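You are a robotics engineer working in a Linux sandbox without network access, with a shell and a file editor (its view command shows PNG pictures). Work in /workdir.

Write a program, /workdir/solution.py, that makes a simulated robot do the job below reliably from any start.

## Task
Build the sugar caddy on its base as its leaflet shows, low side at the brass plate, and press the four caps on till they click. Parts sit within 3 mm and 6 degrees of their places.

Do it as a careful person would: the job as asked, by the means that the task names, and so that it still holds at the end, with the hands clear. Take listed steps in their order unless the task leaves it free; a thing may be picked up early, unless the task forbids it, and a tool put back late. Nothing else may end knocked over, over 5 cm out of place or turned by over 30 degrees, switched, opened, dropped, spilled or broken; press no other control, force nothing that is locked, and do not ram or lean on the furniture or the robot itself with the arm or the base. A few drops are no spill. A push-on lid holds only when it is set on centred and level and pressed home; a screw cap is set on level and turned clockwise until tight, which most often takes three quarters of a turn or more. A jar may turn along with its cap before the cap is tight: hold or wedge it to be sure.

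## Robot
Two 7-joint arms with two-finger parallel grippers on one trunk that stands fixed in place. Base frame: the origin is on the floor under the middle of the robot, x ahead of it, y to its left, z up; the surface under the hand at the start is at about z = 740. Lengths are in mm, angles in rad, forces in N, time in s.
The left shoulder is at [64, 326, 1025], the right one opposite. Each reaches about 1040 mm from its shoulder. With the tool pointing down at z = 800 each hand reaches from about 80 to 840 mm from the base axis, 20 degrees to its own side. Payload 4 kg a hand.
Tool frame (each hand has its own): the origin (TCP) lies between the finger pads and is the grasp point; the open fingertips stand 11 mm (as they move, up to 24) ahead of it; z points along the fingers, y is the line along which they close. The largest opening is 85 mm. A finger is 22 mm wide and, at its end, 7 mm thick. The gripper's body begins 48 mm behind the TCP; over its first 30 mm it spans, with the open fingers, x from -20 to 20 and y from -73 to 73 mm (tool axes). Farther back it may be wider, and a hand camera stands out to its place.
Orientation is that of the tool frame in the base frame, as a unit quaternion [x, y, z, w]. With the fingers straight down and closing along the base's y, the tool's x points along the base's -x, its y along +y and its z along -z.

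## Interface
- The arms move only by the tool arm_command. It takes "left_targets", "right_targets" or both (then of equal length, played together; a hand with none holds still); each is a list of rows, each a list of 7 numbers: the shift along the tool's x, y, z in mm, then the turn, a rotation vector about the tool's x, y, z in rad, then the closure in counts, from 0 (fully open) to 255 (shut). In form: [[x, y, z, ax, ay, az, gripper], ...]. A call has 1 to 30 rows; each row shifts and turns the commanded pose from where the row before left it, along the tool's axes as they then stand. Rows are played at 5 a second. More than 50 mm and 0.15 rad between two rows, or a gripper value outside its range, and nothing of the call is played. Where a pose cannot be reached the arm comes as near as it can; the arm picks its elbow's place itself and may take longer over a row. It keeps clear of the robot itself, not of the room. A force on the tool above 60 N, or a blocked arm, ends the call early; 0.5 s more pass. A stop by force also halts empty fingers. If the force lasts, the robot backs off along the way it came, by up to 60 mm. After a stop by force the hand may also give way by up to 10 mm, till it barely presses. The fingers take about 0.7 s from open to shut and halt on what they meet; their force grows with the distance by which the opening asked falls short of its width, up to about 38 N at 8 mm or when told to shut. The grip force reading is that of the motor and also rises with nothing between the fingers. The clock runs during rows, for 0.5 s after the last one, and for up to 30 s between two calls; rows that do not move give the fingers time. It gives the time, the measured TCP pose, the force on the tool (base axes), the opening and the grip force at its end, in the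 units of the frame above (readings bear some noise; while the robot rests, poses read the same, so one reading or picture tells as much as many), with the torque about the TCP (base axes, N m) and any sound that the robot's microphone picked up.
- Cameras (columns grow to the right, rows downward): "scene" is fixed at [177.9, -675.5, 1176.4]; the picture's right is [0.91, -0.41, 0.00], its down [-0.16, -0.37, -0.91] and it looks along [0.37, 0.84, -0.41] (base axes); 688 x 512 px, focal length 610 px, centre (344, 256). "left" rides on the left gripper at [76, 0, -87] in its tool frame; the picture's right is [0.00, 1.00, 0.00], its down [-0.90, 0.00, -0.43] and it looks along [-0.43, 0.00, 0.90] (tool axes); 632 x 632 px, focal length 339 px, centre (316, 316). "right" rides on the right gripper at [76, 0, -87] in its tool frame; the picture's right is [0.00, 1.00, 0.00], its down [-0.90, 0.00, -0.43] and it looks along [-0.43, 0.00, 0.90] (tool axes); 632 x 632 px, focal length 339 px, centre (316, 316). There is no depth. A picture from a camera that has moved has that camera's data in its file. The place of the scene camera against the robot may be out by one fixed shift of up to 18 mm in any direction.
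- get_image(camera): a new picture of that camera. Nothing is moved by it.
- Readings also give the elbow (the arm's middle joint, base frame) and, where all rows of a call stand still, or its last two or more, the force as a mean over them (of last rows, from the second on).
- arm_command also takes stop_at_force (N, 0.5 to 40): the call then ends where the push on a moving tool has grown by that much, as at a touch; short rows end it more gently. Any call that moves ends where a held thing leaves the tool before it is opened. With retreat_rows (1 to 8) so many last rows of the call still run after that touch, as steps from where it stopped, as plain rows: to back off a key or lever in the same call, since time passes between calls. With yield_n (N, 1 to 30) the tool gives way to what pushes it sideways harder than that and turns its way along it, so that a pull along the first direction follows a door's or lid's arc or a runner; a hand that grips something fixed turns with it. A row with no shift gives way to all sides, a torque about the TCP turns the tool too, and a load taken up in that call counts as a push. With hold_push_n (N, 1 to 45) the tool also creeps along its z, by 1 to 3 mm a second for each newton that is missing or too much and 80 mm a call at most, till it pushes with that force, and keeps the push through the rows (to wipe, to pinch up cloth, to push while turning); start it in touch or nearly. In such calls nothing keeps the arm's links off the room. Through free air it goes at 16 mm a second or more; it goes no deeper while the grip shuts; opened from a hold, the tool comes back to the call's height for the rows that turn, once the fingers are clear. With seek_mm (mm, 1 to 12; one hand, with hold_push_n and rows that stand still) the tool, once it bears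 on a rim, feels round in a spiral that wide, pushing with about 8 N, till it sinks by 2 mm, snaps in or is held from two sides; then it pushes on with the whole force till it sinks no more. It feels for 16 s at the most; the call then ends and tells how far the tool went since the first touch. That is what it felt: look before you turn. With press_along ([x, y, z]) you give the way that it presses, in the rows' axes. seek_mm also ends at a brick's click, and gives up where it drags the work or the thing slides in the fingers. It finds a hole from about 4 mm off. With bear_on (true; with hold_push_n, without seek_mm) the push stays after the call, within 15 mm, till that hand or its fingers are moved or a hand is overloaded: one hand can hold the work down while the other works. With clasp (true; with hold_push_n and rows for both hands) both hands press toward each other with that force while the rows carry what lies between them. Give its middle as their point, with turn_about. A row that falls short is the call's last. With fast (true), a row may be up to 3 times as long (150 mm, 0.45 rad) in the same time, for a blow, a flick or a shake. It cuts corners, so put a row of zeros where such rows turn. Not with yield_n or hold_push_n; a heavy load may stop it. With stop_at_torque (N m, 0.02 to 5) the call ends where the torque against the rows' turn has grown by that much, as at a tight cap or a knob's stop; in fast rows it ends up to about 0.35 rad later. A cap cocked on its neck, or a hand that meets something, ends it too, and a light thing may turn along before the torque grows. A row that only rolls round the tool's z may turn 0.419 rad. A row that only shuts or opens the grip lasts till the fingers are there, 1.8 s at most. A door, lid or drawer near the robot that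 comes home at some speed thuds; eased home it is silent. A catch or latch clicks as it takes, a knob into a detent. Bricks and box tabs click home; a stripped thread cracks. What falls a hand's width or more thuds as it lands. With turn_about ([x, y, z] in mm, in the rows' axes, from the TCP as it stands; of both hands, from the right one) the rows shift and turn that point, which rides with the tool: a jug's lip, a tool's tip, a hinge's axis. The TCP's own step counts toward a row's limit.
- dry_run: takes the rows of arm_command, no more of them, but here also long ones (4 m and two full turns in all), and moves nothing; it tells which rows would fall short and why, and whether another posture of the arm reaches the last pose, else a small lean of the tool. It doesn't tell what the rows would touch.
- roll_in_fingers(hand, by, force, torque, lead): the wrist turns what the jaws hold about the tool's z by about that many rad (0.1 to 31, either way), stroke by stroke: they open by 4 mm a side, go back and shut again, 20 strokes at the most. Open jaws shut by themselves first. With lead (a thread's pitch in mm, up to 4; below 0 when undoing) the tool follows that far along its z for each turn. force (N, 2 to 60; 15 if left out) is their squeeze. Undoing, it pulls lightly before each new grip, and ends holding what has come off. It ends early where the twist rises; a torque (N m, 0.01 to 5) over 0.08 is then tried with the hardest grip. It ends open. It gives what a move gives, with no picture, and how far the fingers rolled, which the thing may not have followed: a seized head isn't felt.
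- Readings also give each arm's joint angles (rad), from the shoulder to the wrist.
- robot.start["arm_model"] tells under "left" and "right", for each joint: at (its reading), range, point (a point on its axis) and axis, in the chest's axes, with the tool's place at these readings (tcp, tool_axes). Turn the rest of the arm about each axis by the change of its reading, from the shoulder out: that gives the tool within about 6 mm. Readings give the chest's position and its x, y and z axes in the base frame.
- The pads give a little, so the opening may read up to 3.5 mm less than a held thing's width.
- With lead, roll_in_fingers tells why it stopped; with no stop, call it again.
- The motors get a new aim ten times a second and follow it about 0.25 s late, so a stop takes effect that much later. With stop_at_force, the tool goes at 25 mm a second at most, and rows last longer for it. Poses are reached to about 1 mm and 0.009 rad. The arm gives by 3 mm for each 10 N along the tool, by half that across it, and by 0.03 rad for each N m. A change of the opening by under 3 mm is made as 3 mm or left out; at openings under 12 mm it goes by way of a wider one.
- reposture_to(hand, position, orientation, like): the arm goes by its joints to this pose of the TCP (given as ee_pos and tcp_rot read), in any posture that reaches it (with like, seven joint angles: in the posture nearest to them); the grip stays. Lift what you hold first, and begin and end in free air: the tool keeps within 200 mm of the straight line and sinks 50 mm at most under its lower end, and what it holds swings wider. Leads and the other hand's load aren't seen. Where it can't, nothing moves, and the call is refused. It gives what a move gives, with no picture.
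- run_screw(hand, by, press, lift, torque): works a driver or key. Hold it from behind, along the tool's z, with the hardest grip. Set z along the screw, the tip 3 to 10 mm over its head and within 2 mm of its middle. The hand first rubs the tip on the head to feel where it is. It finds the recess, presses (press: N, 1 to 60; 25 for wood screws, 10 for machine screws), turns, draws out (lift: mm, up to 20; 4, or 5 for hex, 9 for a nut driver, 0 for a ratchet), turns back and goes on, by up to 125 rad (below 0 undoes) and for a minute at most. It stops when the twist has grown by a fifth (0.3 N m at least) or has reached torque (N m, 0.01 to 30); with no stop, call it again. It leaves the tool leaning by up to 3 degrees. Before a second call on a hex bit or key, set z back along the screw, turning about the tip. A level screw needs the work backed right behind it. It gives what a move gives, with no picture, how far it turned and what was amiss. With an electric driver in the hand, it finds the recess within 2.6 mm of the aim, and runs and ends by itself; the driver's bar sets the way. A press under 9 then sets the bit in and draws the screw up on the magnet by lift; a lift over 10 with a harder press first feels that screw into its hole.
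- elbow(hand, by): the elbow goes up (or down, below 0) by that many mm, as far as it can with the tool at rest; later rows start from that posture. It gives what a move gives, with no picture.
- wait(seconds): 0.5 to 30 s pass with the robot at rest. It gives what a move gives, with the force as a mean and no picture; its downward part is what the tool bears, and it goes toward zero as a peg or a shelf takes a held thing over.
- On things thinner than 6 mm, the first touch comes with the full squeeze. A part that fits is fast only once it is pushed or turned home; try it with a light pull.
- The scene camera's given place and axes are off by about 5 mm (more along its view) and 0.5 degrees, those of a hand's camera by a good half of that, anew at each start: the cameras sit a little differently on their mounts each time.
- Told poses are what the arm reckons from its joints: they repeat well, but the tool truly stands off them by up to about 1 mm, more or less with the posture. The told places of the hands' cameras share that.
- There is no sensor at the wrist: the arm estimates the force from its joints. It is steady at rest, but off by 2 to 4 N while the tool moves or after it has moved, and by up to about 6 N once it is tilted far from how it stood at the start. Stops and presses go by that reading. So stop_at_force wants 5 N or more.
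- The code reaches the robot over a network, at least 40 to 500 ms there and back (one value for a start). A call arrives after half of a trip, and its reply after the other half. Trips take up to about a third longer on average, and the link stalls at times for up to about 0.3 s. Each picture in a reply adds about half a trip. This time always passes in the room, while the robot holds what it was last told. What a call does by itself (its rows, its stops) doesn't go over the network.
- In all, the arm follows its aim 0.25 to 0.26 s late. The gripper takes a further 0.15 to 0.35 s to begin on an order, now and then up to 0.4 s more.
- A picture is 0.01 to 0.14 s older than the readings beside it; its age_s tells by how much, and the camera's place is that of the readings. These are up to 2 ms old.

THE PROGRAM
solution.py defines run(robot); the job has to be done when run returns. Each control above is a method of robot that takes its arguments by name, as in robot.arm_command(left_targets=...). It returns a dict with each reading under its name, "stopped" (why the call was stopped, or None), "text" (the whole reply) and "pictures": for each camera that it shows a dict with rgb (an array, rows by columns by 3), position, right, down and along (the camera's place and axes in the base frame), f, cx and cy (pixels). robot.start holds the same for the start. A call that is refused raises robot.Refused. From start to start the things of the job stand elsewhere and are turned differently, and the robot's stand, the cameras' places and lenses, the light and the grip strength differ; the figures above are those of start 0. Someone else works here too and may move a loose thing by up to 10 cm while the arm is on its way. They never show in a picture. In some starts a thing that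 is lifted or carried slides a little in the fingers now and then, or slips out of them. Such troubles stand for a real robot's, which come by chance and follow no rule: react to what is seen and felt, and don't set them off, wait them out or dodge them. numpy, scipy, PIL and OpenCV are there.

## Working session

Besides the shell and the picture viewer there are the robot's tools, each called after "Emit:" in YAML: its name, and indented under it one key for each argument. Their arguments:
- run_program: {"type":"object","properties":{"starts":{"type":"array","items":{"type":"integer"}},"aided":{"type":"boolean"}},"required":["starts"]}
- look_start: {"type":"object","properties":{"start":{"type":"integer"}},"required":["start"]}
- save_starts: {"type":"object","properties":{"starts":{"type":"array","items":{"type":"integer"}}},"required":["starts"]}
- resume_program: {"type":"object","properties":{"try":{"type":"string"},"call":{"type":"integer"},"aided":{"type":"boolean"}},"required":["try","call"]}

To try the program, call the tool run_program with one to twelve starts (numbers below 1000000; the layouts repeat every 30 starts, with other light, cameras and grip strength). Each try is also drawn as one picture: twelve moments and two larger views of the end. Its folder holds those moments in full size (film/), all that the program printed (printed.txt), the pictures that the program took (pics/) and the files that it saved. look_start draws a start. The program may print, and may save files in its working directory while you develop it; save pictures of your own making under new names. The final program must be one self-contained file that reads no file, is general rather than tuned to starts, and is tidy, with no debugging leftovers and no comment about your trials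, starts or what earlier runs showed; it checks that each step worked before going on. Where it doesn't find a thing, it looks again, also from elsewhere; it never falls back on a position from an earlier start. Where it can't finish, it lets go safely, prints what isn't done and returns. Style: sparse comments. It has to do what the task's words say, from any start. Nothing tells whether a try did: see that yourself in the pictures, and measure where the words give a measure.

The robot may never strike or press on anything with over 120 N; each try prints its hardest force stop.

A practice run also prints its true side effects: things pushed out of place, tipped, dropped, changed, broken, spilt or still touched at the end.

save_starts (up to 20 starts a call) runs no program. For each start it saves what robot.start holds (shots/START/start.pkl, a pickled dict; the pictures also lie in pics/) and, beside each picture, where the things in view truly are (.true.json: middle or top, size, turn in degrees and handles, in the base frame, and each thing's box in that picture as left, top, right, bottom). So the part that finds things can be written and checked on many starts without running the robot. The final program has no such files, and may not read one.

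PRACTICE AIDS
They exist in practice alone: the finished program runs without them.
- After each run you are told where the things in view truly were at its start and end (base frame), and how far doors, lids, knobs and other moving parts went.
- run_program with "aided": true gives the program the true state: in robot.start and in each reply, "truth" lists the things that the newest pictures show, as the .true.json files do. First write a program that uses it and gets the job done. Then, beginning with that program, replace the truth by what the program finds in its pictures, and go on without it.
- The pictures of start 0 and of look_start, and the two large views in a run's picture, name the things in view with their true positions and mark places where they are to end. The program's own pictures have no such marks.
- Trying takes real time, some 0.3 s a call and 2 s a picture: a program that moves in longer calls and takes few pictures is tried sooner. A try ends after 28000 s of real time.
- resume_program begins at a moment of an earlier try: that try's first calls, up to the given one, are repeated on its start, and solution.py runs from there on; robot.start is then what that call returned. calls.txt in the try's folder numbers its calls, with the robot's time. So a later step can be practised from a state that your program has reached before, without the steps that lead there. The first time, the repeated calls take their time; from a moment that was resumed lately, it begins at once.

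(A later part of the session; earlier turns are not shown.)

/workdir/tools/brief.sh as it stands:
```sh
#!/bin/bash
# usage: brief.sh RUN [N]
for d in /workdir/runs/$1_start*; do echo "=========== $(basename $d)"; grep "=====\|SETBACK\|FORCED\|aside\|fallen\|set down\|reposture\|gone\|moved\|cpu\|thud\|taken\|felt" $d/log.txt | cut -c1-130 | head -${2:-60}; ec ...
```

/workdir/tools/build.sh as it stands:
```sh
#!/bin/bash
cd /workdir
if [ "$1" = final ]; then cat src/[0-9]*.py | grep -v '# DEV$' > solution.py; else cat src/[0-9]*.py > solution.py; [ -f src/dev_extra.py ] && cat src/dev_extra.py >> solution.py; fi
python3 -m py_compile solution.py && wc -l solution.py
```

```bash
cd /workdir; sed -n 1,400p src/80_job.py
```

```text
# ---------------------------------------------------------------- the job

SURVEY = ((420, 480), (480, 240), (400, 0))
ROUGH = (3.5, 3.5, 1.2, 0.002, 0.002, 0.012)
CLOSE = (0.8, 0.8, 0.6, 0.001, 0.001, 0.002)


class Job:
    def __init__(self, robot):
        self.robot = robot
        self.hands = [Hand(robot, "left"), Hand(robot, "right")]
        self.base = Body("base", SHAPES["base"], np.eye(4))
        self.built, self.loose, self.racks, self.parked = [], [], [], []
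        self.rack_x = 400.0
        self.plan, self.failed, self.setbacks = None, [], 0
        self.missed, self.lost_at = [], np.array([400.0, 0.0])
        self.worker = self.hands[0]
        self.found = self.looked_over = False

    @property
    def caddy(self):
        return [self.base] + self.built

    @property
    def scene(self):
        return self.caddy + self.racks + self.loose + [hand.load for hand in self.hands if hand.load]

    @property
    def posts(self):
        return [body for body in self.built if "post" in body.name]

    @property
    def nearest_hands(self):
        return sorted(self.hands, key=lambda hand: hand in self.parked)

    # ------------------------------------------------------------ moving

    def routes(self, hand, T):
        if hand.load:
            heights = relief([body for body in self.scene if body is not hand.load]) + SKIM
        for turn in hand.turns(T):
            if hand.load:
                yield from low_routes(hand, T, turn, heights, self.rack_x)
            yield from high_routes(hand, T, turn, self.rack_x)

    def drive(self, hand, T, onward=None):
        """Takes the hand to T, if there is a way there, and one from there to the onward pose."""
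        for path in self.routes(hand, T):
            if hand.reaches(path + [T if onward is None else onward]):
                self.parked = [other for other in self.parked if other is not hand]
                self.check(hand, hand.play(path))
                return norm(hand.T[:3, 3] - T[:3, 3]) < 8
        return False

    def travel(self, hand, T, onward=None):
        """Drives with the other hand out of the way, and starts afresh where the elbow has wandered."""
        for other in self.hands:
            if other is not hand or abs(hand.joints[2]) > 1.3 and not hand.load:
                self.park(other)
        if self.drive(hand, T, onward):
            return True
        if hand in self.parked or abs(hand.joints[2]) < (1.3 if hand.load else 0.7):
            return False
        self.park(hand)
        return self.drive(hand, T, onward)

    def check(self, hand, reply):
        if hand.load and not hand.feels(hand.width):
            raise Setback(f"the {hand.load.name} slipped out of the fingers")
        if reply["stopped"]:
            raise Setback(f"the {hand.side} hand was {reply['stopped']}")

    def park(self, hand):
        if hand in self.parked:
            return
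        T = tool_pose((330, 540 * hand.sign, 1060), PI + 0.6 * hand.sign)
        there = self.drive(hand, T)
        if not there:
            hand.line(at_height(hand.T, max(hand.T[2, 3], 1060)))
        if not there or abs(hand.joints[2]) > 0.5:
            note("reposture", hand.side, there, np.array(hand.joints[:3]))  # DEV
            self.check(hand, hand.reposture(T))
        self.parked.append(hand)

    def look_from(self, hand, poses):
        """A picture from the first of the poses that the hand can reach, or None."""
        for T in poses:
            if room_behind(apply(T, hand_points(hand.opening)), self.rack_x) > -10 and self.travel(hand, T):
                return hand.look()
        return None

    # ------------------------------------------------------------ finding the kit

    def survey(self, attempt):
        """Pictures of the whole table; later attempts take them from other places."""
        views = []
        for hand in self.nearest_hands:
            if not hand.load:
                hand.grip(85)
            for x, y in SURVEY:
                p = (x + 50 * np.sin(2.1 * attempt), (y + 60 * np.sin(4.4 * attempt)) * hand.sign, 1150)
                views.append(self.look_from(hand, [camera_over(p, -hand.sign * PI / 2, t) for t in (0, 0.2)]))
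        return [view for view in views if view]

    def scan(self, p, height, spread):
        """Four pictures of the place p from the corners of a square, all taken with the same bearing."""
        for hand in sorted(self.hands, key=lambda hand: (bool(hand.load), -hand.sign * (p[1] - self.base.T[1, 3]))):
            if not hand.load:
                hand.grip(85)
            for heading, tilt in itertools.product((-hand.sign * PI / 2, PI, 0), (0, 0.25)):
                frame = shift(p[0], p[1], TABLE + height, heading)
                poses = [camera_over(apply(frame, (x - (0.12 - tilt) * height, y, 0)), heading, tilt)
                         for x, y in box(-spread, spread, -spread, spread)]
                room = min(room_behind(apply(T, hand_points(85)), self.rack_x) for T in poses)
                if max(map(hand.strain, poses)) < 1.5 and room > -10 and (first := self.look_from(hand, poses[:1])):
                    views = [first]
                    for T in poses[1:]:
                        self.check(hand, hand.line(T, step=30))
                        views.append(hand.look())
                    return views
        return []

    def calibrate(self, hand, views):
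        """Works out how the hand's camera sits on its mount, from pictures of the base taken all round."""
        x, y = self.base.T[:2, 3]
        views = [view for view in views if view.hand is hand]
        for heading, z in ((-hand.sign * PI / 2, 1010), (PI, 1060), (hand.sign * PI / 2, 1030)):
            p = np.array([x - 50 * np.cos(heading), y - 50 * np.sin(heading), z])
            views.append(self.look_from(hand, [camera_over(p - (back, 0, 0), heading, 0.15) for back in (0, 60, 120)]))
        sightings = []
        for view in filter(None, views):
            base = Body("base", SHAPES["base"], self.base.T)
            fit_edges([view], [base], [], base.T, (5, 5, 4, 0.008, 0.008, 0.015))
            fit = fit_edges([view], [base], [], base.T, (5, 5, 5, 0.02, 0.02, 0.02), search=False)
            note("sight", fit.count, fit.support)  # DEV
            if fit.count > 200 and fit.support > 0.6:
                spread = np.linalg.inv(fit.info / 2 + 1e-4 * np.eye(6)) + np.diag([0.4] * 3 + [0.001] * 3) ** 2
                sightings.append((view.told, inv(view.T) @ base.T, np.linalg.inv(np.linalg.cholesky(spread))))

        def misfit(v):
            T = levelled(self.base.T, TABLE + BASE_THICK) @ shift(*v[6:])
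            return np.concatenate([W @ untwist(inv(T) @ told @ twist(v[:6]) @ seen) for told, seen, W in sightings]
                                  + [v / (3, 3, 3, 0.006, 0.006, 0.006, 50, 50, 0.5, 1)])

        best = least_squares(misfit, np.zeros(10), loss="soft_l1", x_scale=[1, 1, 1] + [0.003] * 3 + [1, 1, 1, 0.003])
        note("lens", hand.side, len(sightings), best.x, best.cost)  # DEV
        if len(sightings) < 4 or best.cost > 6 * len(sightings):
            raise Setback(f"the {hand.side} camera's pictures of the base do not agree")
        hand.lens = twist(best.x[:6])
        self.base.T = levelled(self.base.T, TABLE + BASE_THICK) @ shift(*best.x[6:8], 0, best.x[9])

    def find_kit(self, attempt):
        views = self.survey(attempt)
        self.loose, self.racks = [], []
        if find_base(views, self.caddy, [], np.radians(np.arange(-180, 0, 3))) < 0.4:
            raise Setback("the base was not found")
        self.rack_x = max(self.rack_x, self.base.T[0, 3] - 20)
        for hand in self.nearest_hands:
            self.calibrate(hand, views)
        for view in views:
            view.T = view.told @ view.hand.lens
        for names in RACKS:
            bodies, support = find_rack(views, names, self.scene)
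            note("rack", support, bodies[0].T[:3, 3])  # DEV
            if support < 0.55:
                raise Setback("a rack was not found")
            self.racks.append(bodies[0])
            self.loose += bodies[1:]
        self.rack_x = max(rack.T[0, 3] for rack in self.racks)
        self.find_small_parts(views)
        if self.missing():
            raise Setback("not found: " + ", ".join(self.missing()))
        self.find_plate()

    def find_again(self, attempt):
        """Looks for everything that is loose, after something has moved."""
        views = self.survey(attempt)
        before, others = self.base.T, self.racks + [body for body in self.loose if width_of(body.name) == THICK]
        support = best_fit(nearest(views, before[:3, 3]), self.caddy, others, [before], ROUGH)
        note("base again", support)  # DEV
        if support < 0.6:
            support = find_base(views, self.caddy, others, yaw_of(before) + np.radians(np.arange(-75, 76, 3)))
            note("base moved", support, untwist(inv(before) @ self.base.T))  # DEV
        if support < 0.5:
            move_bodies(self.caddy, before @ inv(self.base.T))
            raise Setback("the base was not found")
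        for body in [body for body in self.loose if width_of(body.name) > THICK]:
            near, probe = nearest(views, body.T[:3, 3]), Body(body.name, body.shape, body.T)
            if near and fit_freely(near, probe, [b for b in self.scene if b is not body], 0.7).support < 0.65:
                note("gone", body.name, body.T[:3, 3])  # DEV
                self.loose.remove(body)
        self.find_small_parts(views)
        self.search()

    def missing(self):
        names = [name for name, places, _ in STEPS for _ in places]
        for body in self.scene:
            if body.name in names:
                names.remove(body.name)
        return names

    def find_small_parts(self, views):
        """Finds the posts and caps that stand upright."""
        on_base = functools.partial(find_posts, base=self.base)
        for find, kind in ((find_posts, "post"), (on_base, "post"), (find_caps, "cap")):
            wanted = sum(kind in name for name in self.missing())
            for support, body in find(views, self.scene, wanted) if wanted else ():
                note("found", body.name, support, body.T[:3, 3], np.degrees(yaw_of(body.T)))  # DEV
                free = gaps(apply(body.T, [(0, 0, 10)]), self.scene, 10)[0] > 8
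                if body.name in self.missing() and support > (0.75 if self.found else 0.6) and free:
                    self.loose.append(body)

    def search(self):
        """Goes over the table for fallen parts, till none is missing that the present step needs."""
        tiles = itertools.product((max(self.rack_x - 230, 330), self.rack_x - 40), range(-480, 641, 160))
        tiles, mistaken = [self.lost_at] + sorted(tiles, key=lambda p: norm((p - self.lost_at) * (1.5, 1))), []
        while due := [name for name, _, _ in self.open_steps()[:1] if name in self.missing()]:
            if not tiles:
                raise Setback(f"a {due[0]} was not found")
            views = self.scan(tiles.pop(0), 300, 28)
            cloud = edge_cloud(views, self.scene, self.rack_x)
            note("tile", len(views), len(cloud))  # DEV
            for name in sorted(self.missing(), key=lambda name: -np.prod(SHAPES[name].high)) if views else ():
                for _ in range(2):
                    poses = guess_fallen(views, cloud[gaps(cloud, self.loose + mistaken, 7) > 6], name, self.scene)
                    if not poses or self.examine(name, poses):
                        break
                    mistaken.append(Body(name, SHAPES[name], poses[0]))

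    def examine(self, name, poses):
        """Looks closely at what may be a fallen part; if it is one, takes note of how it lies."""
        p = middle_of(Body(name, SHAPES[name], poses[0]))[:3, 3]
        views = self.scan(p, 270, 65) or self.scan(p, 300, 28)
        support, body = settle_fallen(views, name, poses, self.scene) if views else (0, None)
        note("fallen", name, support, body and middle_of(body)[:3, 3], body and np.degrees(np.arccos(body.T[2, 2])))  # DEV
        if support < 0.72 or gaps(middle_of(body)[None, :3, 3], self.scene, 3)[0] < 2:
            return False
        body.T = shift(z=max(0, TABLE - lowest(body))) @ body.T
        corners, floor = apply(body.T, body.shape.corners), RACK_FLOOR if width_of(name) == THICK else TABLE
        if "post" in name and over(self.base, body.T[:3, 3], 0):
            floor += BASE_THICK
        for place in (T @ twin for kind, places, _ in self.open_steps()[:1] if kind == name
                      for T in places for twin in twins(name)):
            if norm(apply(self.base.T @ place, body.shape.corners) - corners).max() < 3.5:
                body.T, body.place = self.base.T @ place, place
                self.built.append(body)
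                return True
        body.fallen = norm(apply(levelled(body.T, floor), body.shape.corners) - corners).max() > 4
        if not body.fallen:
            body.T = levelled(body.T, floor)
        self.loose.append(body)
        return True

    def find_plate(self):
        """Looks at the long face nearer the robot, and turns the base's frame so that the plate is at its -y."""
        if self.base.T[0, 1] < 0:
            self.base.T = self.base.T @ shift(yaw=PI)
        for hand, along in itertools.product(self.nearest_hands, (0, 70, -70)):
            view = self.look_from(hand, [camera_over(apply(self.base.T, (along, -out, 265)), heading, 0.15)
                                         for out in (215, 185) for heading in (-hand.sign * PI / 2, hand.sign * PI / 2)])
            if view:
                self.see_caddy(view, ROUGH)
                contrast = plate_contrast(view, self.base.T, self.loose)
                note("plate", contrast)  # DEV
                if contrast is not None and not 0.03 < contrast < 0.08:
                    self.base.T = self.base.T @ shift(yaw=PI * (contrast < 0.05))
                    return
        raise Setback("the brass plate was not seen")

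    # ------------------------------------------------------------ close looks

    def see_caddy(self, view, sigma):
        if sigma is ROUGH:
            move_bodies(self.caddy, levelled(self.base.T, TABLE + BASE_THICK) @ inv(self.base.T))
        before = self.base.T
        fit = fit_edges([view], self.caddy, self.scene, before, sigma)
        note("caddy", fit.support, fit.count, fit.move)  # DEV
        if fit.support < 0.6:
            move_bodies(self.caddy, before @ inv(self.base.T))
            raise Setback("the base is not where it was")

    def overview(self, hand):
        """Locates the caddy, and each post in its socket, from above."""
        heading, tilt, (x, y) = heading_of(hand.T), tilt_of(hand.T), self.base.T[:2, 3]
        lead = 40 - 230 * np.tan(0.44 - tilt) if tilt > 0.1 else -20
        T = camera_over((x + lead * np.cos(heading), y + lead * np.sin(heading), TABLE + 325), heading, tilt)
        view = self.look_from(hand, [shift(*(share * (hand.T - T)[:2, 3])) @ T for share in (0, 0.3, 0.6, 1)])
        if view is None:
            raise Setback("the caddy cannot be looked at")
        self.see_caddy(view, ROUGH)
        for post in self.posts:
            before = post.T
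            fit = fit_edges([view], [post], self.scene, before, (0.4, 0.4, 0.01, 1e-4, 1e-4, 0.01), search=False)
            if fit.count < 60 or fit.support < 0.55:
                post.T = before
        return view

    def see_load(self, hand, view, sideways, upward, tipping=0.004):
        """Measures how the part sits in the fingers, starting from where it sat when it was gripped."""
        hand.load.T = view.tool @ hand.first_hold
        pivot = hand.load.T @ shift(*inv(hand.first_hold)[:3, 3], heading_of(inv(hand.first_hold)))
        fit = fit_edges([view], [hand.load], self.scene, pivot, (sideways, 0.3, upward, 0.002, tipping, 0.002))
        hand.hold = inv(view.tool) @ hand.load.T
        note("load", fit.support, fit.count, fit.move)  # DEV

    # ------------------------------------------------------------ handling

    def pick(self, plan):
        hand, part = plan.hand, plan.part
        hand.grip(open_width(part.name))
        depth = top_of(part.name) - apply(plan.grasp, (0, 0, 24))[2]
        if not self.travel(hand, shift(z=depth + 55) @ part.T @ plan.grasp, part.T @ plan.grasp):
            raise Setback(f"the {part.name} is out of reach")
        for rise in (depth + 20, depth + 12):
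            view, before = hand.look(), part.T
            turn = 0.001 if part.name == "cap" else 0.04 if "post" in part.name else 0.006
            loose = 5 if part.name == "cap" else 2
            fit = fit_edges([view], [part], self.scene, before, (loose, loose, 0.6, 0.002, 0.002, turn))
            note("see", fit.support, fit.count, fit.move)  # DEV
            if fit.support < 0.5:
                self.loose.remove(part)
                self.lost_at = before[:2, 3]
                raise Setback(f"the {part.name} is not where it was")
            if "post" in part.name:
                fit_grooves([view], part, self.scene)
            part.T = levelled(part.T, before[2, 3])
            if part.name == "cap" and right_way_up([view], part, self.scene) < -0.3:
                part.T, part.fallen = part.T @ turned_over("cap"), True
                raise Rethink("a cap lies upside down")
            if abs(wrap(yaw_of(part.T) - yaw_of(before))) > 0.5:
                raise Rethink(f"the {part.name} faces another way")
            self.check(hand, hand.line(shift(z=rise) @ part.T @ plan.grasp, step=12 if rise > depth + 15 else 4))
        T = part.T @ plan.grasp
        self.check(hand, hand.line(T, step=5, stop_at_force=9))
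        hand.grip(0)
        note("gripped", part.name, hand.opening, hand.force, untwist(inv(T) @ hand.T))  # DEV
        self.loose.remove(part)
        if not hand.feels(width_of(part.name)):
            raise Setback(f"the {part.name} is not between the fingers")
        view = hand.look()
        hand.take(part, inv(plan.grasp) @ shift(z=T[2, 3] - hand.T[2, 3]), width_of(part.name))
        self.see_load(hand, view, 1.0, 0.3)
        hand.first_hold = hand.hold
        self.check(hand, hand.line(shift(z=SKIM) @ hand.T, step=8))

    def aim(self, plan):
        """The part's place on the base; boards and caps go where their posts really stand."""
        T = self.base.T @ plan.place
        if "board" in plan.part.name:
            grooves = np.vstack([apply(inv(T) @ post.T, [(11.5, 0, 60), (0, 11.5, 60)]) for post in self.posts])
            a, b = sorted(grooves[np.argsort(abs(grooves[:, 1]))[:2]], key=lambda p: p[0])
            return T @ shift(*(a + b)[:2] / 2, 0, np.arctan2(*(b - a)[1::-1]))
        if plan.part.name == "cap":
            post = min(self.posts, key=lambda body: norm(body.T[:2, 3] - T[:2, 3]))
            return shift(*(apply(post.T, (0, 0, top_of(post.name))) - T[:3, 3])) @ T
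        return T

    def align(self, plan, height, sideways):
        """Brings the part straight above its place, as the hand's camera sees the two."""
        hand, part = plan.hand, plan.part
        self.check(hand, hand.line(shift(z=height) @ self.aim(plan) @ inv(hand.hold), step=6))
        play = 0.5 if part.name == "cap" else 0.35 if "divider" in part.name else 0.25
        slack = np.array([play, play, 2.5, 0.007, 0.007, play / part.shape.high[0]])
        for turn in range(7):
            view = hand.look()
            self.see_caddy(view, CLOSE)
            self.see_load(hand, view, sideways, 4)
            goal = shift(z=height) @ self.aim(plan)
            move = np.r_[goal[:3, 3] - part.T[:3, 3], untwist(goal @ inv(part.T))[3:]]
            note("align", move)  # DEV
            move *= abs(move) > slack * (1 + 0.2 * turn)
            if not move.any():
                break
            hand.trim(part.T[:3, 3], move * (0.8, 0.8, 1, 1, 1, 0.9))

    def insert(self, plan, entry):
        hand, part = plan.hand, plan.part
        T, thin = self.aim(plan) @ inv(hand.hold), width_of(part.name) == THICK
        if not self.travel(hand, shift(z=entry + (25 if thin else SKIM)) @ T, T):
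            raise Setback(f"the place of the {part.name} is out of reach")
        for sideways in (0.15 if thin else 0.5, 1.0, 2.0):
            view = hand.look()
            self.see_caddy(view, ROUGH)
            self.see_load(hand, view, sideways, 4)
            self.align(plan, entry + (8 if thin else 4), sideways)
            seat = self.aim(plan)[2, 3]
            reply = hand.line(shift(z=seat - 1.5 - part.T[2, 3]) @ hand.T, step=2.5, stop_at_force=7)
            left = part.T[2, 3] - seat
            note("down", left, hand.force, reply["stopped"])  # DEV
            self.check(hand, {"stopped": None})
            if left < min(entry / 2, 9):
                return
            hand.line(shift(z=entry + 15 - left) @ hand.T, step=4)
        raise Setback(f"the {part.name} does not go in")

    def release(self, hand):
        part, hand.load = hand.load, None
        hand.grip(open_width(part.name))
        hand.line(shift(z=45) @ hand.T, step=10)
```

```bash
cd /workdir; sed -n 401,801p src/80_job.py
```

```text
    def set_down(self, hand, T):
        """Stands the held part on the table or in its rack; False if that is out of reach."""
        part = hand.load
        if not self.travel(hand, shift(z=SKIM) @ T @ inv(hand.hold), shift(z=8) @ T @ inv(hand.hold)):
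            return False
        if width_of(part.name) == THICK:
            view, rack = hand.look(), min(self.racks, key=lambda body: norm(body.T[:3, 3] - T[:3, 3]))
            probe = Body("rack", rack.shape, rack.T)
            fit_edges([view], [probe], [b for b in self.scene if b is not rack], T, (1, 1, 0.5, 0.001, 0.001, 0.005))
            self.see_load(hand, view, 0.5, 4)
            T = levelled(probe.T @ inv(rack.T) @ T, RACK_FLOOR)
            hand.line(shift(z=20) @ T @ inv(hand.hold), step=5)
        goal = T @ inv(hand.hold)
        goal = shift(z=max(-4, TABLE + 1.5 - apply(goal, hand_points(hand.opening))[:, 2].min())) @ goal
        hand.line(goal, step=2.5, stop_at_force=7)
        self.check(hand, {"stopped": None})
        note("set down", part.T[:3, 3] - T[:3, 3], hand.force)  # DEV
        if hand.T[2, 3] > goal[2, 3] + (10 if width_of(part.name) == THICK else 18):
            raise Setback(f"the {part.name} cannot be put down")
        self.release(hand)
        part.T, part.fallen = T, False
        self.loose.append(part)
        return True

    def bear_on(self, hand, T, force):
        """Sets shut fingers down at T and presses harder and harder, up to the force or a click."""
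        hand.line(shift(z=-4) @ T, step=2.5, stop_at_force=6)
        while not hand.hears("snap", "click") and hand.force[2] < force and abs(hand.T[2, 3] - T[2, 3]) < 8:
            if hand.line(shift(z=-3.5) @ hand.T)["stopped"]:
                break
        note("pressed", hand.heard, hand.force, hand.T[:3, 3] - T[:3, 3])  # DEV

    def press(self, hand, part, force):
        """Presses on top of a fitted part; returns how much too high the fingers found it."""
        top = apply(part.T, (0, 0, part.shape.high[2] if "post" in part.name else top_of(part.name)))
        T = min((tips_on(top, heading_of(hand.T), tilt) for tilt in (0, tilt_of(hand.T))),
                key=lambda T: max(hand.strain(T), 0.5))
        hand.grip(0)
        above = shift(z=12) @ T
        if norm((hand.T - T)[:2, 3]) > 30 and not self.travel(hand, shift(z=50) @ T):
            raise Setback(f"the top of the {part.name} is out of reach")
        self.check(hand, hand.line(above, step=8))
        self.bear_on(hand, T, force)
        high = hand.T[2, 3] - T[2, 3]
        hand.line(shift(z=50 + 0.7 * hand.force[2]) @ hand.T, step=10)
        hand.grip(open_width("cap"))
        return high

    def pull_off(self, cap):
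        """Takes a cap off its short post; the other hand keeps the post down by way of the front board."""
        others = [body for body in self.scene if body is not cap]
        for puller, A, holder, B in pulling_plans(self.hands, cap, self.base.T, others, self.rack_x)[:12]:
            back = shift(yaw=heading_of(B)) @ (-1, 0, 0, 0)
            near, far = (shift(*(back[:3] * out + (0, 0, up))) @ B for out, up in ((25, 25), (150, 120)))
            puller.grip(open_width("cap"))
            holder.grip(0)
            if self.travel(puller, shift(z=60) @ A) and self.drive(holder, far):
                break
        else:
            raise Setback("the cap cannot be pulled off")
        note("pull", puller.side, heading_of(A), heading_of(B), tilt_of(B), B[:3, 3])  # DEV
        before = cap.T
        fit = fit_edges([puller.look()], [cap], self.scene, before, (1.5, 1.5, 0.5, 0.001, 0.001, 0.001))
        note("see", fit.support, fit.count, fit.move)  # DEV
        self.check(puller, puller.line(shift(*(cap.T - before)[:3, 3]) @ A, step=5, stop_at_force=9))
        self.check(holder, holder.line(near, step=25, stop_at_force=12))
        self.check(holder, holder.line(shift(z=8) @ B, step=6, stop_at_force=12))
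        puller.heard = holder.heard = ""
        self.bear_on(holder, B, 42)
        puller.grip(0)
        hold = inv(puller.T) @ cap.T
        for _ in range(12):
            reply = puller.line(shift(z=4) @ puller.T)
            note("pulling", puller.T[:3, 3], puller.force, puller.opening, reply[holder.side + "_force"])  # DEV
            if reply["stopped"] or puller.hears("pop") or puller.T[2, 3] > A[2, 3] + 14:
                break
        if puller.hears("pop"):
            self.built.remove(cap)
            puller.take(cap, hold, width_of("cap"))
            cap.clicked = False
        else:
            puller.grip(open_width("cap"))
        holder.line(shift(z=0.7 * holder.force[2] + 5) @ holder.T, step=10)
        holder.play(between(holder.T, near, step=12) + between(near, far, step=25))
        self.check(puller, puller.line(shift(z=45) @ puller.T, step=10))
        if not puller.load:
            raise Setback("the cap did not come off")

    # ------------------------------------------------------------ the steps

    def plans(self, parts, places, base):
        """The ways to bring a part to a place, with those that have failed before put last."""
        ways = plans(self.hands, parts, places, base, self.scene, self.rack_x)
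        for plan, other in itertools.product(ways, self.failed):
            plan.cost += 4 * plan.resembles(other)
        return sorted(ways, key=lambda plan: plan.cost)

    def open_steps(self):
        """The leaflet's steps that still have free places."""
        taken = [(body.name, body.place[:3, 3]) for body in self.built]
        steps = [(name, [T for T in places if not any(name == kind and norm(T[:3, 3] - p) < 1 for kind, p in taken)],
                  entry) for name, places, entry in STEPS]
        return [step for step in steps if step[1]]

    def choose(self, name, places):
        """The easiest way to the hardest place, so that it gets the first choice of parts."""
        parts = [body for body in self.loose if body.name == name and not body.fallen]
        if name == "cap":
            parts, places = caps_next(parts, places)
        else:
            parts = [part for part in parts if part.T[2, 3] > RACK_FLOOR + 5] or parts
        if not parts:
            raise Setback(f"no {name} is at hand")
        ways = self.plans(parts, places, self.base.T)
        return max((next(plan for plan in ways if norm(plan.place[:3, 3] - place[:3, 3]) < 1) for place in places),
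                   key=lambda plan: plan.cost)

    def relay(self, plan):
        """Moves a post or cap to a free spot if it is easier to fit from there; tells whether it did."""
        part, others = plan.part, [body for body in self.scene if body is not plan.part]
        legs = []
        for spot in free_spots(others, self.rack_x):
            for T in (shift(*spot, TABLE, k * PI / 4) for k in range(1 if part.name == "cap" else 8)):
                onward = plans(self.hands, [Body(part.name, part.shape, T)], [plan.place], self.base.T, others,
                               self.rack_x)[0]
                first = self.plans([part], [T], np.eye(4))[0]
                legs.append((first.cost + onward.cost, first))
        cost, first = min(legs, key=lambda leg: leg[0], default=(np.inf, None))
        note("relay", plan.cost, cost)  # DEV
        if cost + 3 > plan.cost:
            return False
        self.plan = first
        self.pick(first)
        self.plan = None
        if not self.set_down(first.hand, first.place):
            raise Rethink(f"the spot for the {part.name} is out of reach")
        return True

    def build(self, name, places, entry):
        """Fits one part."""
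        if not any(hand.load for hand in self.hands):
            self.plan = self.choose(name, places)
            if self.plan.cost > 6 and width_of(name) > THICK and self.relay(self.plan):
                self.plan = self.choose(name, places)
            note("=====", name, self.plan.hand.side, self.plan.cost, self.plan.part.T[:3, 3], self.plan.place[:3, 3], tilt_of(self.plan.grasp))  # DEV
            self.pick(self.plan)
        plan, hand, part = self.plan, self.plan.hand, self.plan.part
        hand.heard = ""
        if width_of(name) == THICK:
            if not self.travel(hand, at_height(self.aim(plan), CLEAR_Z + 10) @ inv(hand.hold)):
                raise Setback(f"the place of the {name} is out of reach")
            self.see_load(hand, self.overview(hand), 0.3, 4)
        self.insert(plan, entry)
        part.T, part.place, part.checked = self.aim(plan), plan.place, False
        self.built.append(part)
        self.plan, self.worker = None, hand
        self.release(hand)

    def misfit(self, view, part, rise=0.0):
        """How the part, raised by so much, agrees with the picture."""
        probe = Body(part.name, part.shape, shift(z=rise) @ part.T)
        fit = fit_edges([view], [probe], [body for body in self.scene if body is not part], probe.T,
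                        (0.8, 0.8, 2, 0.01, 0.01, 0.01))
        note("placed", part.name, rise, fit.support, fit.count, fit.move)  # DEV
        return fit

    def finish_cap(self, hand, cap):
        """Clicks the cap home. One that will not stay down on a short post is taken off, for a tall post."""
        if not cap.clicked:
            high = self.press(hand, cap, 52)
            cap.clicked = hand.hears("snap", "click")
            if high < -6:
                self.built.remove(cap)
                raise Setback("a cap is missing from its post")
            view = hand.look()
        else:
            view = self.overview(hand)
        rise = top_of("tall post") - top_of("short post")
        if cap.place[1, 3] < 0 and self.misfit(view, cap, rise).support > max(0.6, self.misfit(view, cap).support):
            cap.clicked = cap.for_tall_post = True
            seat, cap.T = cap.T, shift(z=rise) @ cap.T
            try:
                self.pull_off(cap)
            finally:
                cap.T = seat
        elif cap.clicked or self.setbacks > 1:
            cap.checked = True
        else:
            raise Setback("a cap did not click")

    def inspect(self, hand, parts):
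        """Checks that the parts sit in their places, by eye and, in doubt, by pressing on them."""
        view = self.overview(hand)
        for part in parts:
            fit = self.misfit(view, part)
            if fit.count > 40 and (fit.support < 0.6 or fit.move[2] > 2):
                high = self.press(hand, part, 14)
                note("felt", high)  # DEV
                if abs(high) > 3.5:
                    self.built.remove(part)
                    raise Setback(f"the {part.name} does not sit in its place")
            part.checked = True

    # ------------------------------------------------------------ fallen parts

    def ways_on(self, part, hand, grasp, width):
        """Ways to get a gripped part upright: cost, pose, and the plan of the hand that takes it over, if any."""
        scene, taker, ways = [body for body in self.scene if body is not part], self.hands[hand is self.hands[0]], []
        if width_of(part.name) > THICK:
            plans = [Plan(3 + cost, taker, part, G, None) for G, cost in grasps(part.name) if abs(tilt_of(G)) < 0.1]
            spots = free_spots(scene, self.rack_x)
            ways = [(cost, T, None) for cost, T in stands(hand, grasp, width, spots, scene, self.rack_x)]
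        elif part.fallen:
            plans = [plan for plan in self.plans([part], self.open_steps()[0][1], self.base.T) if plan.hand is taker][:12]
        else:
            rack = self.racks[part.name in RACKS[1]]
            slots = [rack.T @ shift(y=k * RACK_PITCH, yaw=yaw) for k in range(4) for yaw in (0, PI)]
            ways = [(hand.strain(T @ grasp) + pose_cost(T @ grasp, hand_points(18), scene, self.rack_x), T, None)
                    for T in slots if gaps(apply(T, [(0, 0, 20)]), self.loose, 20)[0] > 15]
        heights = relief(scene) + SKIM
        for plan in plans if part.fallen else ():
            ways += [(plan.cost + cost, M, plan) for cost, M in meetings(hand, grasp, width, plan, heights, self.rack_x)]
        return sorted(ways, key=lambda way: way[0] + self.misses(way[1] @ grasp))

    def misses(self, T):
        """What it costs that the hand has been to about this pose in vain."""
        return 3 * sum(abs(untwist(inv(T) @ other) / np.repeat((15, 0.4), 3)).max() < 1 for other in self.missed)

    def catch(self, part):
        """Grips a fallen part in the way from which it is easiest to go on, and lifts it."""
        self.loose.remove(part)
        self.lost_at, ranked = middle_of(part)[:2, 3], []
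        for cost, hand, grasp, width in catches(self.hands, part, self.scene, self.rack_x)[:120]:
            if len(ranked) > 2 and cost + 1 > sorted(way[0] for way in ranked)[1]:
                break
            ranked += [(cost + way[0] + self.misses(part.T @ grasp), hand, grasp, width)
                       for way in self.ways_on(part, hand, grasp, width)[:1]]
        for cost, hand, grasp, width in sorted(ranked, key=lambda way: way[0])[:10]:
            hand.grip(catch_width(width))
            if self.travel(hand, part.T @ grasp @ shift(z=-45), part.T @ grasp @ shift(z=-4)):
                break
        else:
            raise Setback(f"the fallen {part.name} cannot be gripped")
        note("===== catch", part.name, hand.side, cost, width, grasp[:3, 3], np.degrees(np.arccos(-(part.T @ grasp)[2, 2])))  # DEV
        self.missed.append(part.T @ grasp)
        fit = fit_edges([hand.look()], [part], self.scene, shift(*middle_of(part)[:3, 3]), (1.5, 1.5, 0.3, 0.002, 0.002, 0.02))
        note("see", fit.support, fit.count, fit.move)  # DEV
        if fit.support < 0.5:
            raise Setback(f"the fallen {part.name} is not where it was")
        T = part.T @ grasp
        hand.line(T @ shift(z=-35), step=4)
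        hand.line(T, step=4, stop_at_force=9)
        if norm((hand.T - T)[:3, 3]) > 4:
            raise Setback(f"the fingers do not get round the fallen {part.name}")
        hand.grip(0)
        note("gripped", part.name, hand.opening, hand.force, untwist(inv(T) @ hand.T))  # DEV
        if not hand.feels(width):
            raise Setback(f"the fallen {part.name} is not between the fingers")
        hand.take(part, inv(hand.T) @ part.T, width)
        self.check(hand, hand.line(shift(z=SKIM) @ hand.T, step=6, stop_at_force=20))

    def hand_over(self, giver, T, plan):
        """Holds the part out at T, for the other hand to take it from above; False if the hands cannot meet."""
        part, taker = giver.load, plan.hand
        taker.grip(open_width(part.name))
        above = T @ shift(z=70) @ plan.grasp
        if not (self.travel(giver, T @ inv(giver.hold)) and self.drive(taker, shift(0, 110 * taker.sign, 30) @ above, above)):
            return False
        views = []
        for rise in (70, 42):
            self.check(taker, taker.line(part.T @ shift(z=rise) @ plan.grasp, step=10, stop_at_force=12))
            views.append(taker.look())
            fit = fit_edges(views, [part], self.scene, giver.T, (2.5, 1, 3, 0.02, 0.04, 0.02))
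            giver.hold = inv(giver.T) @ part.T
            note("offered", fit.support, fit.count, fit.move)  # DEV
        if fit.support < 0.45:
            raise Setback(f"the {part.name} is not seen in the other hand")
        taker.line(part.T @ shift(z=34) @ plan.grasp, step=4)
        self.check(taker, taker.line(part.T @ plan.grasp, step=4, stop_at_force=10))
        taker.grip(0)
        note("taken", taker.opening, taker.force, untwist(inv(part.T @ plan.grasp) @ taker.T))  # DEV
        if not taker.feels(width_of(part.name)):
            taker.grip(open_width(part.name))
            taker.line(above, step=10)
            raise Setback(f"the {part.name} was not handed over")
        giver.load, part.fallen = None, False
        taker.take(part, inv(plan.grasp), width_of(part.name))
        giver.grip(catch_width(giver.width))
        giver.line(giver.T @ shift(z=-90), step=12)
        self.check(taker, taker.play([taker.T]))
        self.see_load(taker, taker.look(), 1.5, 1.5, 0.02)
        taker.first_hold = taker.hold
        self.plan = None if plan.place is None else plan
        return True

    def put_aside(self, hand):
        """Stands the held part somewhere free or, if it was picked up askew, lets the other hand take it."""
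        for cost, T, plan in self.ways_on(hand.load, hand, inv(hand.hold), hand.width)[:8]:
            note("aside", cost, T[:3, 3], plan is not None)  # DEV
            self.missed.append(T @ inv(hand.hold))
            if self.hand_over(hand, T, plan) if plan else self.set_down(hand, T):
                return
        raise Rethink(f"the {hand.load.name} cannot be put down")

    def in_the_way(self, part):
        """Whether a fallen part is needed now, or is a small one that lies on the base."""
        on_base = over(self.base, middle_of(part)[:3, 3], 15)
        return part.name == self.open_steps()[0][0] or on_base and width_of(part.name) > THICK

    # ------------------------------------------------------------ keeping at it

    def advance(self):
        """Does the next thing that is to be done; False if there is none."""
        unchecked = [part for part in self.built if not part.checked]
        caps = [part for part in unchecked if part.name == "cap"]
        holding = [hand for hand in self.hands if hand.load]
        fallen = [part for part in self.loose if part.fallen and self.in_the_way(part)]
        if holding and not self.plan:
            self.put_aside(holding[0])
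        elif fallen and not holding:
            self.catch(fallen[0])
        elif caps:
            self.finish_cap(self.worker, caps[0])
        elif unchecked:
            self.inspect(self.worker, unchecked)
        elif self.open_steps():
            self.build(*self.open_steps()[0])
        elif not self.looked_over:
            self.inspect(self.worker, [part for part in self.built if part.name != "cap"])
            self.looked_over = True
        else:
            return False
        return True

    def back_off(self):
        """After a setback: gives up the plan, lifts the hands clear and sees how a held part sits now."""
        self.failed += [self.plan] * bool(self.plan)
        self.plan = None
        for hand in sorted(self.hands, key=lambda hand: bool(hand.load)):
            if hand.load and hand.feels(hand.width):
                self.check(hand, hand.line(shift(z=SKIM) @ hand.T, step=8, stop_at_force=25))
                if not hand.load.fallen:
                    self.see_load(hand, hand.look(), 2, 8, 0.1)
            elif hand not in self.parked:
                if hand.load:
                    hand.load, self.lost_at = None, hand.T[:2, 3]
                hand.grip(min(max(hand.opening, hand.width) + 10, 85))
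                if hand.T[2, 2] > -0.85:
                    hand.line(hand.T @ shift(z=-45), step=10)
                hand.line(at_height(hand.T, max(hand.T[2, 3], CLEAR_Z + 100)), step=10)
                if self.setbacks > 1:
                    self.park(hand)

    def work(self):
        """Goes on till all is done. After a setback it frees the hands and takes a fresh look at the table."""
        shaken, stale, best = False, False, -1
        while self.setbacks < 8:
            try:
                if shaken:
                    self.back_off()
                shaken = False
                if not self.found:
                    self.find_kit(self.setbacks)
                    self.found, stale = True, False
                elif stale and (self.setbacks % 3 == 0 or not any(hand.load for hand in self.hands)):
                    self.find_again(self.setbacks)
                    stale = False
                if not self.advance():
                    return True
                done = sum(part.checked for part in self.built)
                if done > best:
                    self.setbacks, best = 0, done
            except (Setback, self.robot.Refused) as setback:
                print("Setback:", setback)
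                note("SETBACK", setback)  # DEV
                self.setbacks += 1
                if isinstance(setback, Rethink):
                    self.plan = None
                else:
                    shaken = stale = True
        return False

    def lay_down(self, hand):
        """Lowers the held part on a free spot, whichever way up it is held, and lets go."""
        for spot in free_spots([body for body in self.scene if body is not hand.load], self.rack_x):
            move = shift(*(spot - middle_of(hand.load)[:2, 3]), TABLE + 40 - lowest(hand.load))
            if self.travel(hand, move @ hand.T):
                break
        hand.line(shift(z=TABLE - lowest(hand.load)) @ hand.T, step=4, stop_at_force=7)
        self.release(hand)

    def leave(self):
        """Ends with both hands empty and clear of the table."""
        for hand in sorted(self.hands, key=lambda hand: not hand.load):
            with contextlib.suppress(Setback, self.robot.Refused):
                if hand.load and hand.feels(hand.width):
                    self.lay_down(hand)
            hand.load = None
            with contextlib.suppress(Setback, self.robot.Refused):
                self.park(hand)
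```

```bash
cd /workdir; rm -rf /tmp/src_v6; cp -r src /tmp/src_v6; tools/build.sh
```

```text
2212 solution.py
```

Emit:
run_program:
  starts: [13,6,8,9]
  aided: true

```text
start 13: the program ran to its end; ended at 1111 s after 756 calls; force stops 0; side effects: none; picture: runs/038_start13/film.png
truly, at the start (base frame, mm): caddy base middle [445.0, 31.0, 750.0], turned -80.0 degrees; short post middle [467.0, -178.0, 776.0], turned -72.0 degrees; short post middle [235.0, 224.0, 776.0], turned -132.0 degrees; tall post middle [234.0, 96.0, 792.0], turned -65.0 degrees; tall post middle [252.0, -320.0, 792.0], turned -2.0 degrees; low front board middle [405.0, 362.0, 775.0], turned 0.0 degrees; tall back board middle [405.0, 266.0, 791.0], turned 0.0 degrees; long divider middle [405.0, 314.0, 777.0], turned 0.0 degrees; long divider middle [405.0, 218.0, 777.0], turned 0.0 degrees; sloped end board middle [460.0, -218.0, 790.0], turned 0.0 degrees; sloped end board middle [460.0, -314.0, 790.0], turned 0.0 degrees; sloped divider middle [460.0, -266.0, 791.0], turned 0.0 degrees; sloped divider middle [460.0, -362.0, 791.0], turned 0.0 degrees; brass post cap middle [264.0, -76.0, 747.0], turned 70.0 degrees; brass post cap middle [267.0, -206.0, 747.0], turned -17.0 degrees; brass post cap middle [336.0, -247.0, 747.0], turned -105.0 degrees
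truly, at the end (base frame, mm): caddy base middle [445.0, 31.0, 750.0], turned -80.0 degrees; short post middle [389.0, -99.0, 784.0], turned 10.0 degrees; short post middle [348.0, 134.0, 784.0], turned -80.0 degrees; tall post middle [542.0, -72.0, 800.0], turned 100.0 degrees; tall post middle [502.0, 161.0, 800.0], turned -170.0 degrees; low front board middle [368.0, 18.0, 783.0], turned 100.0 degrees; tall back board middle [522.0, 45.0, 799.0], turned 100.0 degrees; long divider middle [419.0, 27.0, 785.0], turned 100.0 degrees; long divider middle [471.0, 35.0, 785.0], turned -80.0 degrees; sloped end board middle [425.0, 148.0, 798.0], turned 10.0 degrees; sloped end board middle [465.0, -85.0, 798.0], turned 10.0 degrees; sloped divider middle [451.0, -7.0, 799.0], turned 10.0 degrees; sloped divider middle [439.0, 70.0, 799.0], turned 10.0 degrees; brass post cap middle [389.0, -99.0, 819.0], turned 81.0 degrees; brass post cap middle [348.0, 134.0, 819.0], turned -6.0 degrees; brass post cap middle [502.0, 161.0, 851.0], turned 107.0 degrees
Setback: not found: short post
Setback: the tall post slipped out of the fingers
Setback: the tall post does not go in
Setback: the cap slipped out of the fingers

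start 6: the program ran to its end; ended at 1038 s after 772 calls; force stops 0; side effects: none; picture: runs/038_start6/film.png
truly, at the start (base frame, mm): caddy base middle [505.0, -12.0, 750.0], turned -91.0 degrees; short post middle [497.0, -210.0, 776.0], turned 7.0 degrees; short post middle [288.0, 211.0, 776.0], turned -127.0 degrees; tall post middle [309.0, 74.0, 792.0], turned 157.0 degrees; tall post middle [418.0, -193.0, 792.0], turned 140.0 degrees; low front board middle [455.0, 312.0, 775.0], turned 0.0 degrees; tall back board middle [455.0, 216.0, 791.0], turned 0.0 degrees; long divider middle [455.0, 264.0, 777.0], turned 0.0 degrees; long divider middle [455.0, 168.0, 777.0], turned 0.0 degrees; sloped end board middle [510.0, -268.0, 790.0], turned 0.0 degrees; sloped end board middle [510.0, -364.0, 790.0], turned 0.0 degrees; sloped divider middle [510.0, -316.0, 791.0], turned 0.0 degrees; sloped divider middle [510.0, -412.0, 791.0], turned 0.0 degrees; brass post cap middle [291.0, -187.0, 747.0], turned -24.0 degrees; brass post cap middle [272.0, -253.0, 747.0], turned -153.0 degrees; brass post cap middle [364.0, -250.0, 747.0], turned -86.0 degrees
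truly, at the end (base frame, mm): caddy base middle [505.0, -13.0, 750.0], turned -91.0 degrees; short post middle [424.0, -129.0, 784.0], turned -2.0 degrees; short post middle [430.0, 107.0, 784.0], turned -90.0 degrees; tall post middle [580.0, -133.0, 800.0], turned 89.0 degrees; tall post middle [586.0, 103.0, 800.0], turned 179.0 degrees; low front board middle [427.0, -11.0, 783.0], turned -91.0 degrees; tall back board middle [583.0, -14.0, 799.0], turned 89.0 degrees; long divider middle [480.0, -13.0, 785.0], turned 89.0 degrees; long divider middle [532.0, -14.0, 785.0], turned -91.0 degrees; sloped end board middle [502.0, -131.0, 798.0], turned -1.0 degrees; sloped end board middle [508.0, 105.0, 798.0], turned -1.0 degrees; sloped divider middle [505.0, -52.0, 799.0], turned -1.0 degrees; sloped divider middle [507.0, 26.0, 799.0], turned -1.0 degrees; brass post cap middle [430.0, 107.0, 819.0], turned 157.0 degrees; brass post cap middle [424.0, -129.0, 819.0], turned -66.0 degrees; brass post cap middle [586.0, 103.0, 851.0], turned 155.0 degrees
Setback: the tall post slipped out of the fingers
Setback: the cap slipped out of the fingers
Setback: a cap lies upside down

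start 8: the program ran to its end; ended at 810 s after 614 calls; force stops 0; side effects: none; picture: runs/038_start8/film.png
truly, at the start (base frame, mm): caddy base middle [493.0, 74.0, 750.0], turned -83.0 degrees; short post middle [277.0, 140.0, 776.0], turned 157.0 degrees; short post middle [265.0, -126.0, 776.0], turned -130.0 degrees; tall post middle [337.0, -29.0, 792.0], turned -152.0 degrees; tall post middle [287.0, 309.0, 792.0], turned 155.0 degrees; low front board middle [455.0, 462.0, 775.0], turned 0.0 degrees; tall back board middle [455.0, 366.0, 791.0], turned 0.0 degrees; long divider middle [455.0, 414.0, 777.0], turned 0.0 degrees; long divider middle [455.0, 318.0, 777.0], turned 0.0 degrees; sloped end board middle [510.0, -118.0, 790.0], turned 0.0 degrees; sloped end board middle [510.0, -214.0, 790.0], turned 0.0 degrees; sloped divider middle [510.0, -166.0, 791.0], turned 0.0 degrees; sloped divider middle [510.0, -262.0, 791.0], turned 0.0 degrees; brass post cap middle [328.0, -330.0, 747.0], turned -90.0 degrees; brass post cap middle [360.0, -186.0, 747.0], turned -120.0 degrees; brass post cap middle [319.0, -125.0, 747.0], turned -11.0 degrees
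truly, at the end (base frame, mm): caddy base middle [493.0, 74.0, 750.0], turned -83.0 degrees; short post middle [430.0, -52.0, 784.0], turned 7.0 degrees; short post middle [402.0, 182.0, 784.0], turned -83.0 degrees; tall post middle [585.0, -33.0, 800.0], turned 97.0 degrees; tall post middle [557.0, 201.0, 800.0], turned -173.0 degrees; low front board middle [416.0, 65.0, 783.0], turned -83.0 degrees; tall back board middle [571.0, 84.0, 799.0], turned -83.0 degrees; long divider middle [468.0, 71.0, 785.0], turned -83.0 degrees; long divider middle [520.0, 77.0, 785.0], turned 97.0 degrees; sloped end board middle [508.0, -43.0, 798.0], turned 7.0 degrees; sloped end board middle [479.0, 192.0, 798.0], turned 7.0 degrees; sloped divider middle [499.0, 36.0, 799.0], turned 7.0 degrees; sloped divider middle [489.0, 113.0, 799.0], turned 7.0 degrees; brass post cap middle [402.0, 182.0, 819.0], turned -128.0 degrees; brass post cap middle [430.0, -52.0, 819.0], turned -52.0 degrees; brass post cap middle [557.0, 201.0, 851.0], turned 68.0 degrees

start 9: the program ran to its end; ended at 1327 s after 852 calls; force stops 0; side effects: none; picture: runs/038_start9/film.png
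truly, at the start (base frame, mm): caddy base middle [484.0, 98.0, 750.0], turned -86.0 degrees; short post middle [290.0, 259.0, 776.0], turned 9.0 degrees; short post middle [301.0, 122.0, 776.0], turned 110.0 degrees; tall post middle [273.0, -110.0, 792.0], turned -82.0 degrees; tall post middle [329.0, 48.0, 792.0], turned 137.0 degrees; low front board middle [455.0, 412.0, 775.0], turned 0.0 degrees; tall back board middle [455.0, 316.0, 791.0], turned 0.0 degrees; long divider middle [455.0, 364.0, 777.0], turned 0.0 degrees; long divider middle [455.0, 268.0, 777.0], turned 0.0 degrees; sloped end board middle [510.0, -168.0, 790.0], turned 0.0 degrees; sloped end board middle [510.0, -264.0, 790.0], turned 0.0 degrees; sloped divider middle [510.0, -216.0, 791.0], turned 0.0 degrees; sloped divider middle [510.0, -312.0, 791.0], turned 0.0 degrees; brass post cap middle [350.0, -177.0, 747.0], turned -1.0 degrees; brass post cap middle [386.0, -102.0, 747.0], turned -155.0 degrees; brass post cap middle [294.0, -244.0, 747.0], turned 141.0 degrees
truly, at the end (base frame, mm): caddy base middle [484.0, 98.0, 750.0], turned -86.0 degrees; short post middle [416.0, -25.0, 784.0], turned 4.0 degrees; short post middle [398.0, 210.0, 784.0], turned -85.0 degrees; tall post middle [554.0, 222.0, 800.0], turned -176.0 degrees; tall post middle [571.0, -14.0, 800.0], turned 94.0 degrees; low front board middle [407.0, 92.0, 783.0], turned 94.0 degrees; tall back board middle [563.0, 104.0, 799.0], turned -86.0 degrees; long divider middle [460.0, 97.0, 785.0], turned -86.0 degrees; long divider middle [511.0, 101.0, 785.0], turned -86.0 degrees; sloped end board middle [494.0, -20.0, 798.0], turned 4.0 degrees; sloped end board middle [477.0, 216.0, 798.0], turned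 4.0 degrees; sloped divider middle [483.0, 138.0, 799.0], turned 4.0 degrees; sloped divider middle [488.0, 60.0, 799.0], turned 4.0 degrees; brass post cap middle [415.0, -25.0, 819.0], turned -38.0 degrees; brass post cap middle [398.0, 210.0, 820.0], turned 26.0 degrees; brass post cap middle [571.0, -14.0, 851.0], turned -132.0 degrees
Setback: the tall post slipped out of the fingers
Setback: the front board slipped out of the fingers
Setback: the cap is not where it was
Setback: the cap slipped out of the fingers
Setback: a cap lies upside down
```

```bash
cd /workdir; tools/brief.sh 038 70 | grep -v "=====" ; ls runs/038_start9 | grep -v "^v"
```

```text
p2 c16 reposture left True [-0.02 0.08 0.71]
p8 c37 reposture right True [-1.20 0.13 -0.61]
p11 c47 SETBACK not found: short post
p20 c82 reposture right True [0.08 0.10 0.84]
p24 c98 reposture left True [0.46 0.17 1.32]
p39 c157 SETBACK the tall post slipped out of the fingers
p42 c172 reposture left True [-0.00 0.08 0.72]
p61 c224 SETBACK the tall post does not go in
p62 c226 aside 0.00 [266.00 12.00 740.00] False
p62 c229 set down [0.83 0.76 -1.96] [-0.30 -0.40 1.40]
p65 c244 reposture right True [1.29 -0.55 1.40]
p92 c343 reposture left True [-1.73 0.41 -1.48]
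p102 c380 reposture right True [-1.67 0.29 -1.27]
p160 c589 reposture right True [0.02 0.09 0.76]
p176 c665 SETBACK the cap slipped out of the fingers
p196 c756 cpu 50.88
dry failures: 1
p-1 c3 reposture right True [-1.27 0.13 -0.68]
p2 c17 reposture left True [-0.08 0.09 0.64]
p12 c53 reposture left True [1.28 -0.42 1.53]
p30 c116 SETBACK the tall post slipped out of the fingers
p36 c140 gone tall post [309.51 79.26 740.00]
p36 c140 gone cap [400.08 -372.59 740.00]
p36 c143 reposture left True [0.04 0.09 0.78]
p93 c355 reposture left True [-1.25 0.13 -0.67]
p103 c392 reposture right True [-1.63 0.25 -1.18]
p119 c455 reposture right True [0.41 0.15 1.25]
p122 c468 SETBACK the cap slipped out of the fingers
p148 c542 fallen cap 0.88 [399.83 -372.51 746.28] 0.33
p148 c545 reposture right True [0.34 0.14 1.16]
p155 c577 reposture left True [-0.03 0.09 0.70]
p162 c630 aside 14.65 [374.00 -258.00 740.00] False
p162 c635 set down [-0.29 -0.28 29.47] [0.40 1.60 1.20]
p162 c640 reposture right True [-0.20 0.08 0.51]
p169 c673 SETBACK a cap lies upside down
p170 c681 aside 4.54 [490.51 4.75 924.19] True
p172 c693 taken 30.00 [0.00 -1.40 0.80] [0.36 -0.12 0.28 | 1.7 -2.4 -1.9]
p173 c697 aside 0.00 [392.00 -222.00 740.00] False
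p173 c699 reposture left True [-2.85 -0.24 -1.89]
p173 c703 set down [-0.01 -0.00 -0.69] [0.70 1.30 2.40]
p188 c772 cpu 63.81
dry failures: 0
p2 c16 reposture left True [-0.09 0.09 0.64]
p68 c251 reposture right True [-0.08 0.09 0.63]
p95 c350 reposture left True [-1.35 0.15 -0.79]
p111 c413 reposture right True [0.26 0.10 1.02]
p125 c501 aside 14.61 [338.00 -24.00 740.00] False
p125 c506 set down [0.91 -0.26 29.80] [1.20 1.10 2.00]
p139 c575 reposture right True [-0.13 0.08 0.59]
p148 c614 cpu 31.92
dry failures: 0
p-1 c3 reposture right True [0.04 0.09 0.78]
p2 c17 reposture left True [-0.17 0.08 0.55]
p39 c143 SETBACK the tall post slipped out of the fingers
p42 c159 reposture left True [-0.08 0.08 0.65]
p45 c172 reposture right True [0.29 0.11 1.08]
p54 c205 SETBACK the front board slipped out of the fingers
p60 c232 reposture right True [0.45 0.17 1.31]
p72 c262 fallen front board 0.90 [454.65 413.69 774.75] 0.14
p98 c360 reposture right True [0.49 0.21 1.39]
p122 c453 reposture left True [-1.28 0.13 -0.70]
p137 c514 reposture right True [0.42 0.16 1.26]
p147 c574 aside 15.06 [374.00 -258.00 740.00] False
p147 c576 reposture right True [-0.05 0.09 0.67]
p147 c580 set down [-0.88 0.10 29.55] [0.50 -1.80 0.20]
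p148 c586 SETBACK the cap is not where it was
p151 c601 reposture left True [-0.19 0.09 0.52]
p154 c614 reposture right True [0.48 0.17 1.34]
p157 c627 SETBACK the cap slipped out of the fingers
p163 c653 gone cap [385.42 -101.68 740.00]
p163 c656 reposture right True [1.27 -0.31 1.65]
p176 c714 SETBACK a cap lies upside down
p177 c722 aside 4.50 [489.46 4.67 919.50] True
p179 c735 taken 29.10 [1.30 -1.40 0.90] [-0.14 0.07 -0.00 | -0.5 -0.9 -1.7]
p180 c739 aside 0.00 [392.00 -114.00 740.00] False
p180 c741 reposture left True [-2.86 -0.22 -1.92]
p180 c745 set down [0.87 -0.39 -1.45] [2.40 -0.10 1.90]
p189 c791 set down [0.02 0.22 -0.02] [0.90 1.10 4.30]
p189 c796 reposture right True [-0.10 0.08 0.63]
p196 c836 felt 0.58
p196 c843 felt 0.65
p196 c850 felt 0.46
p196 c852 cpu 68.44
dry failures: 0
calls.txt
film
film.png
fits.pkl
log.txt
pics
printed.txt
solution.py
```

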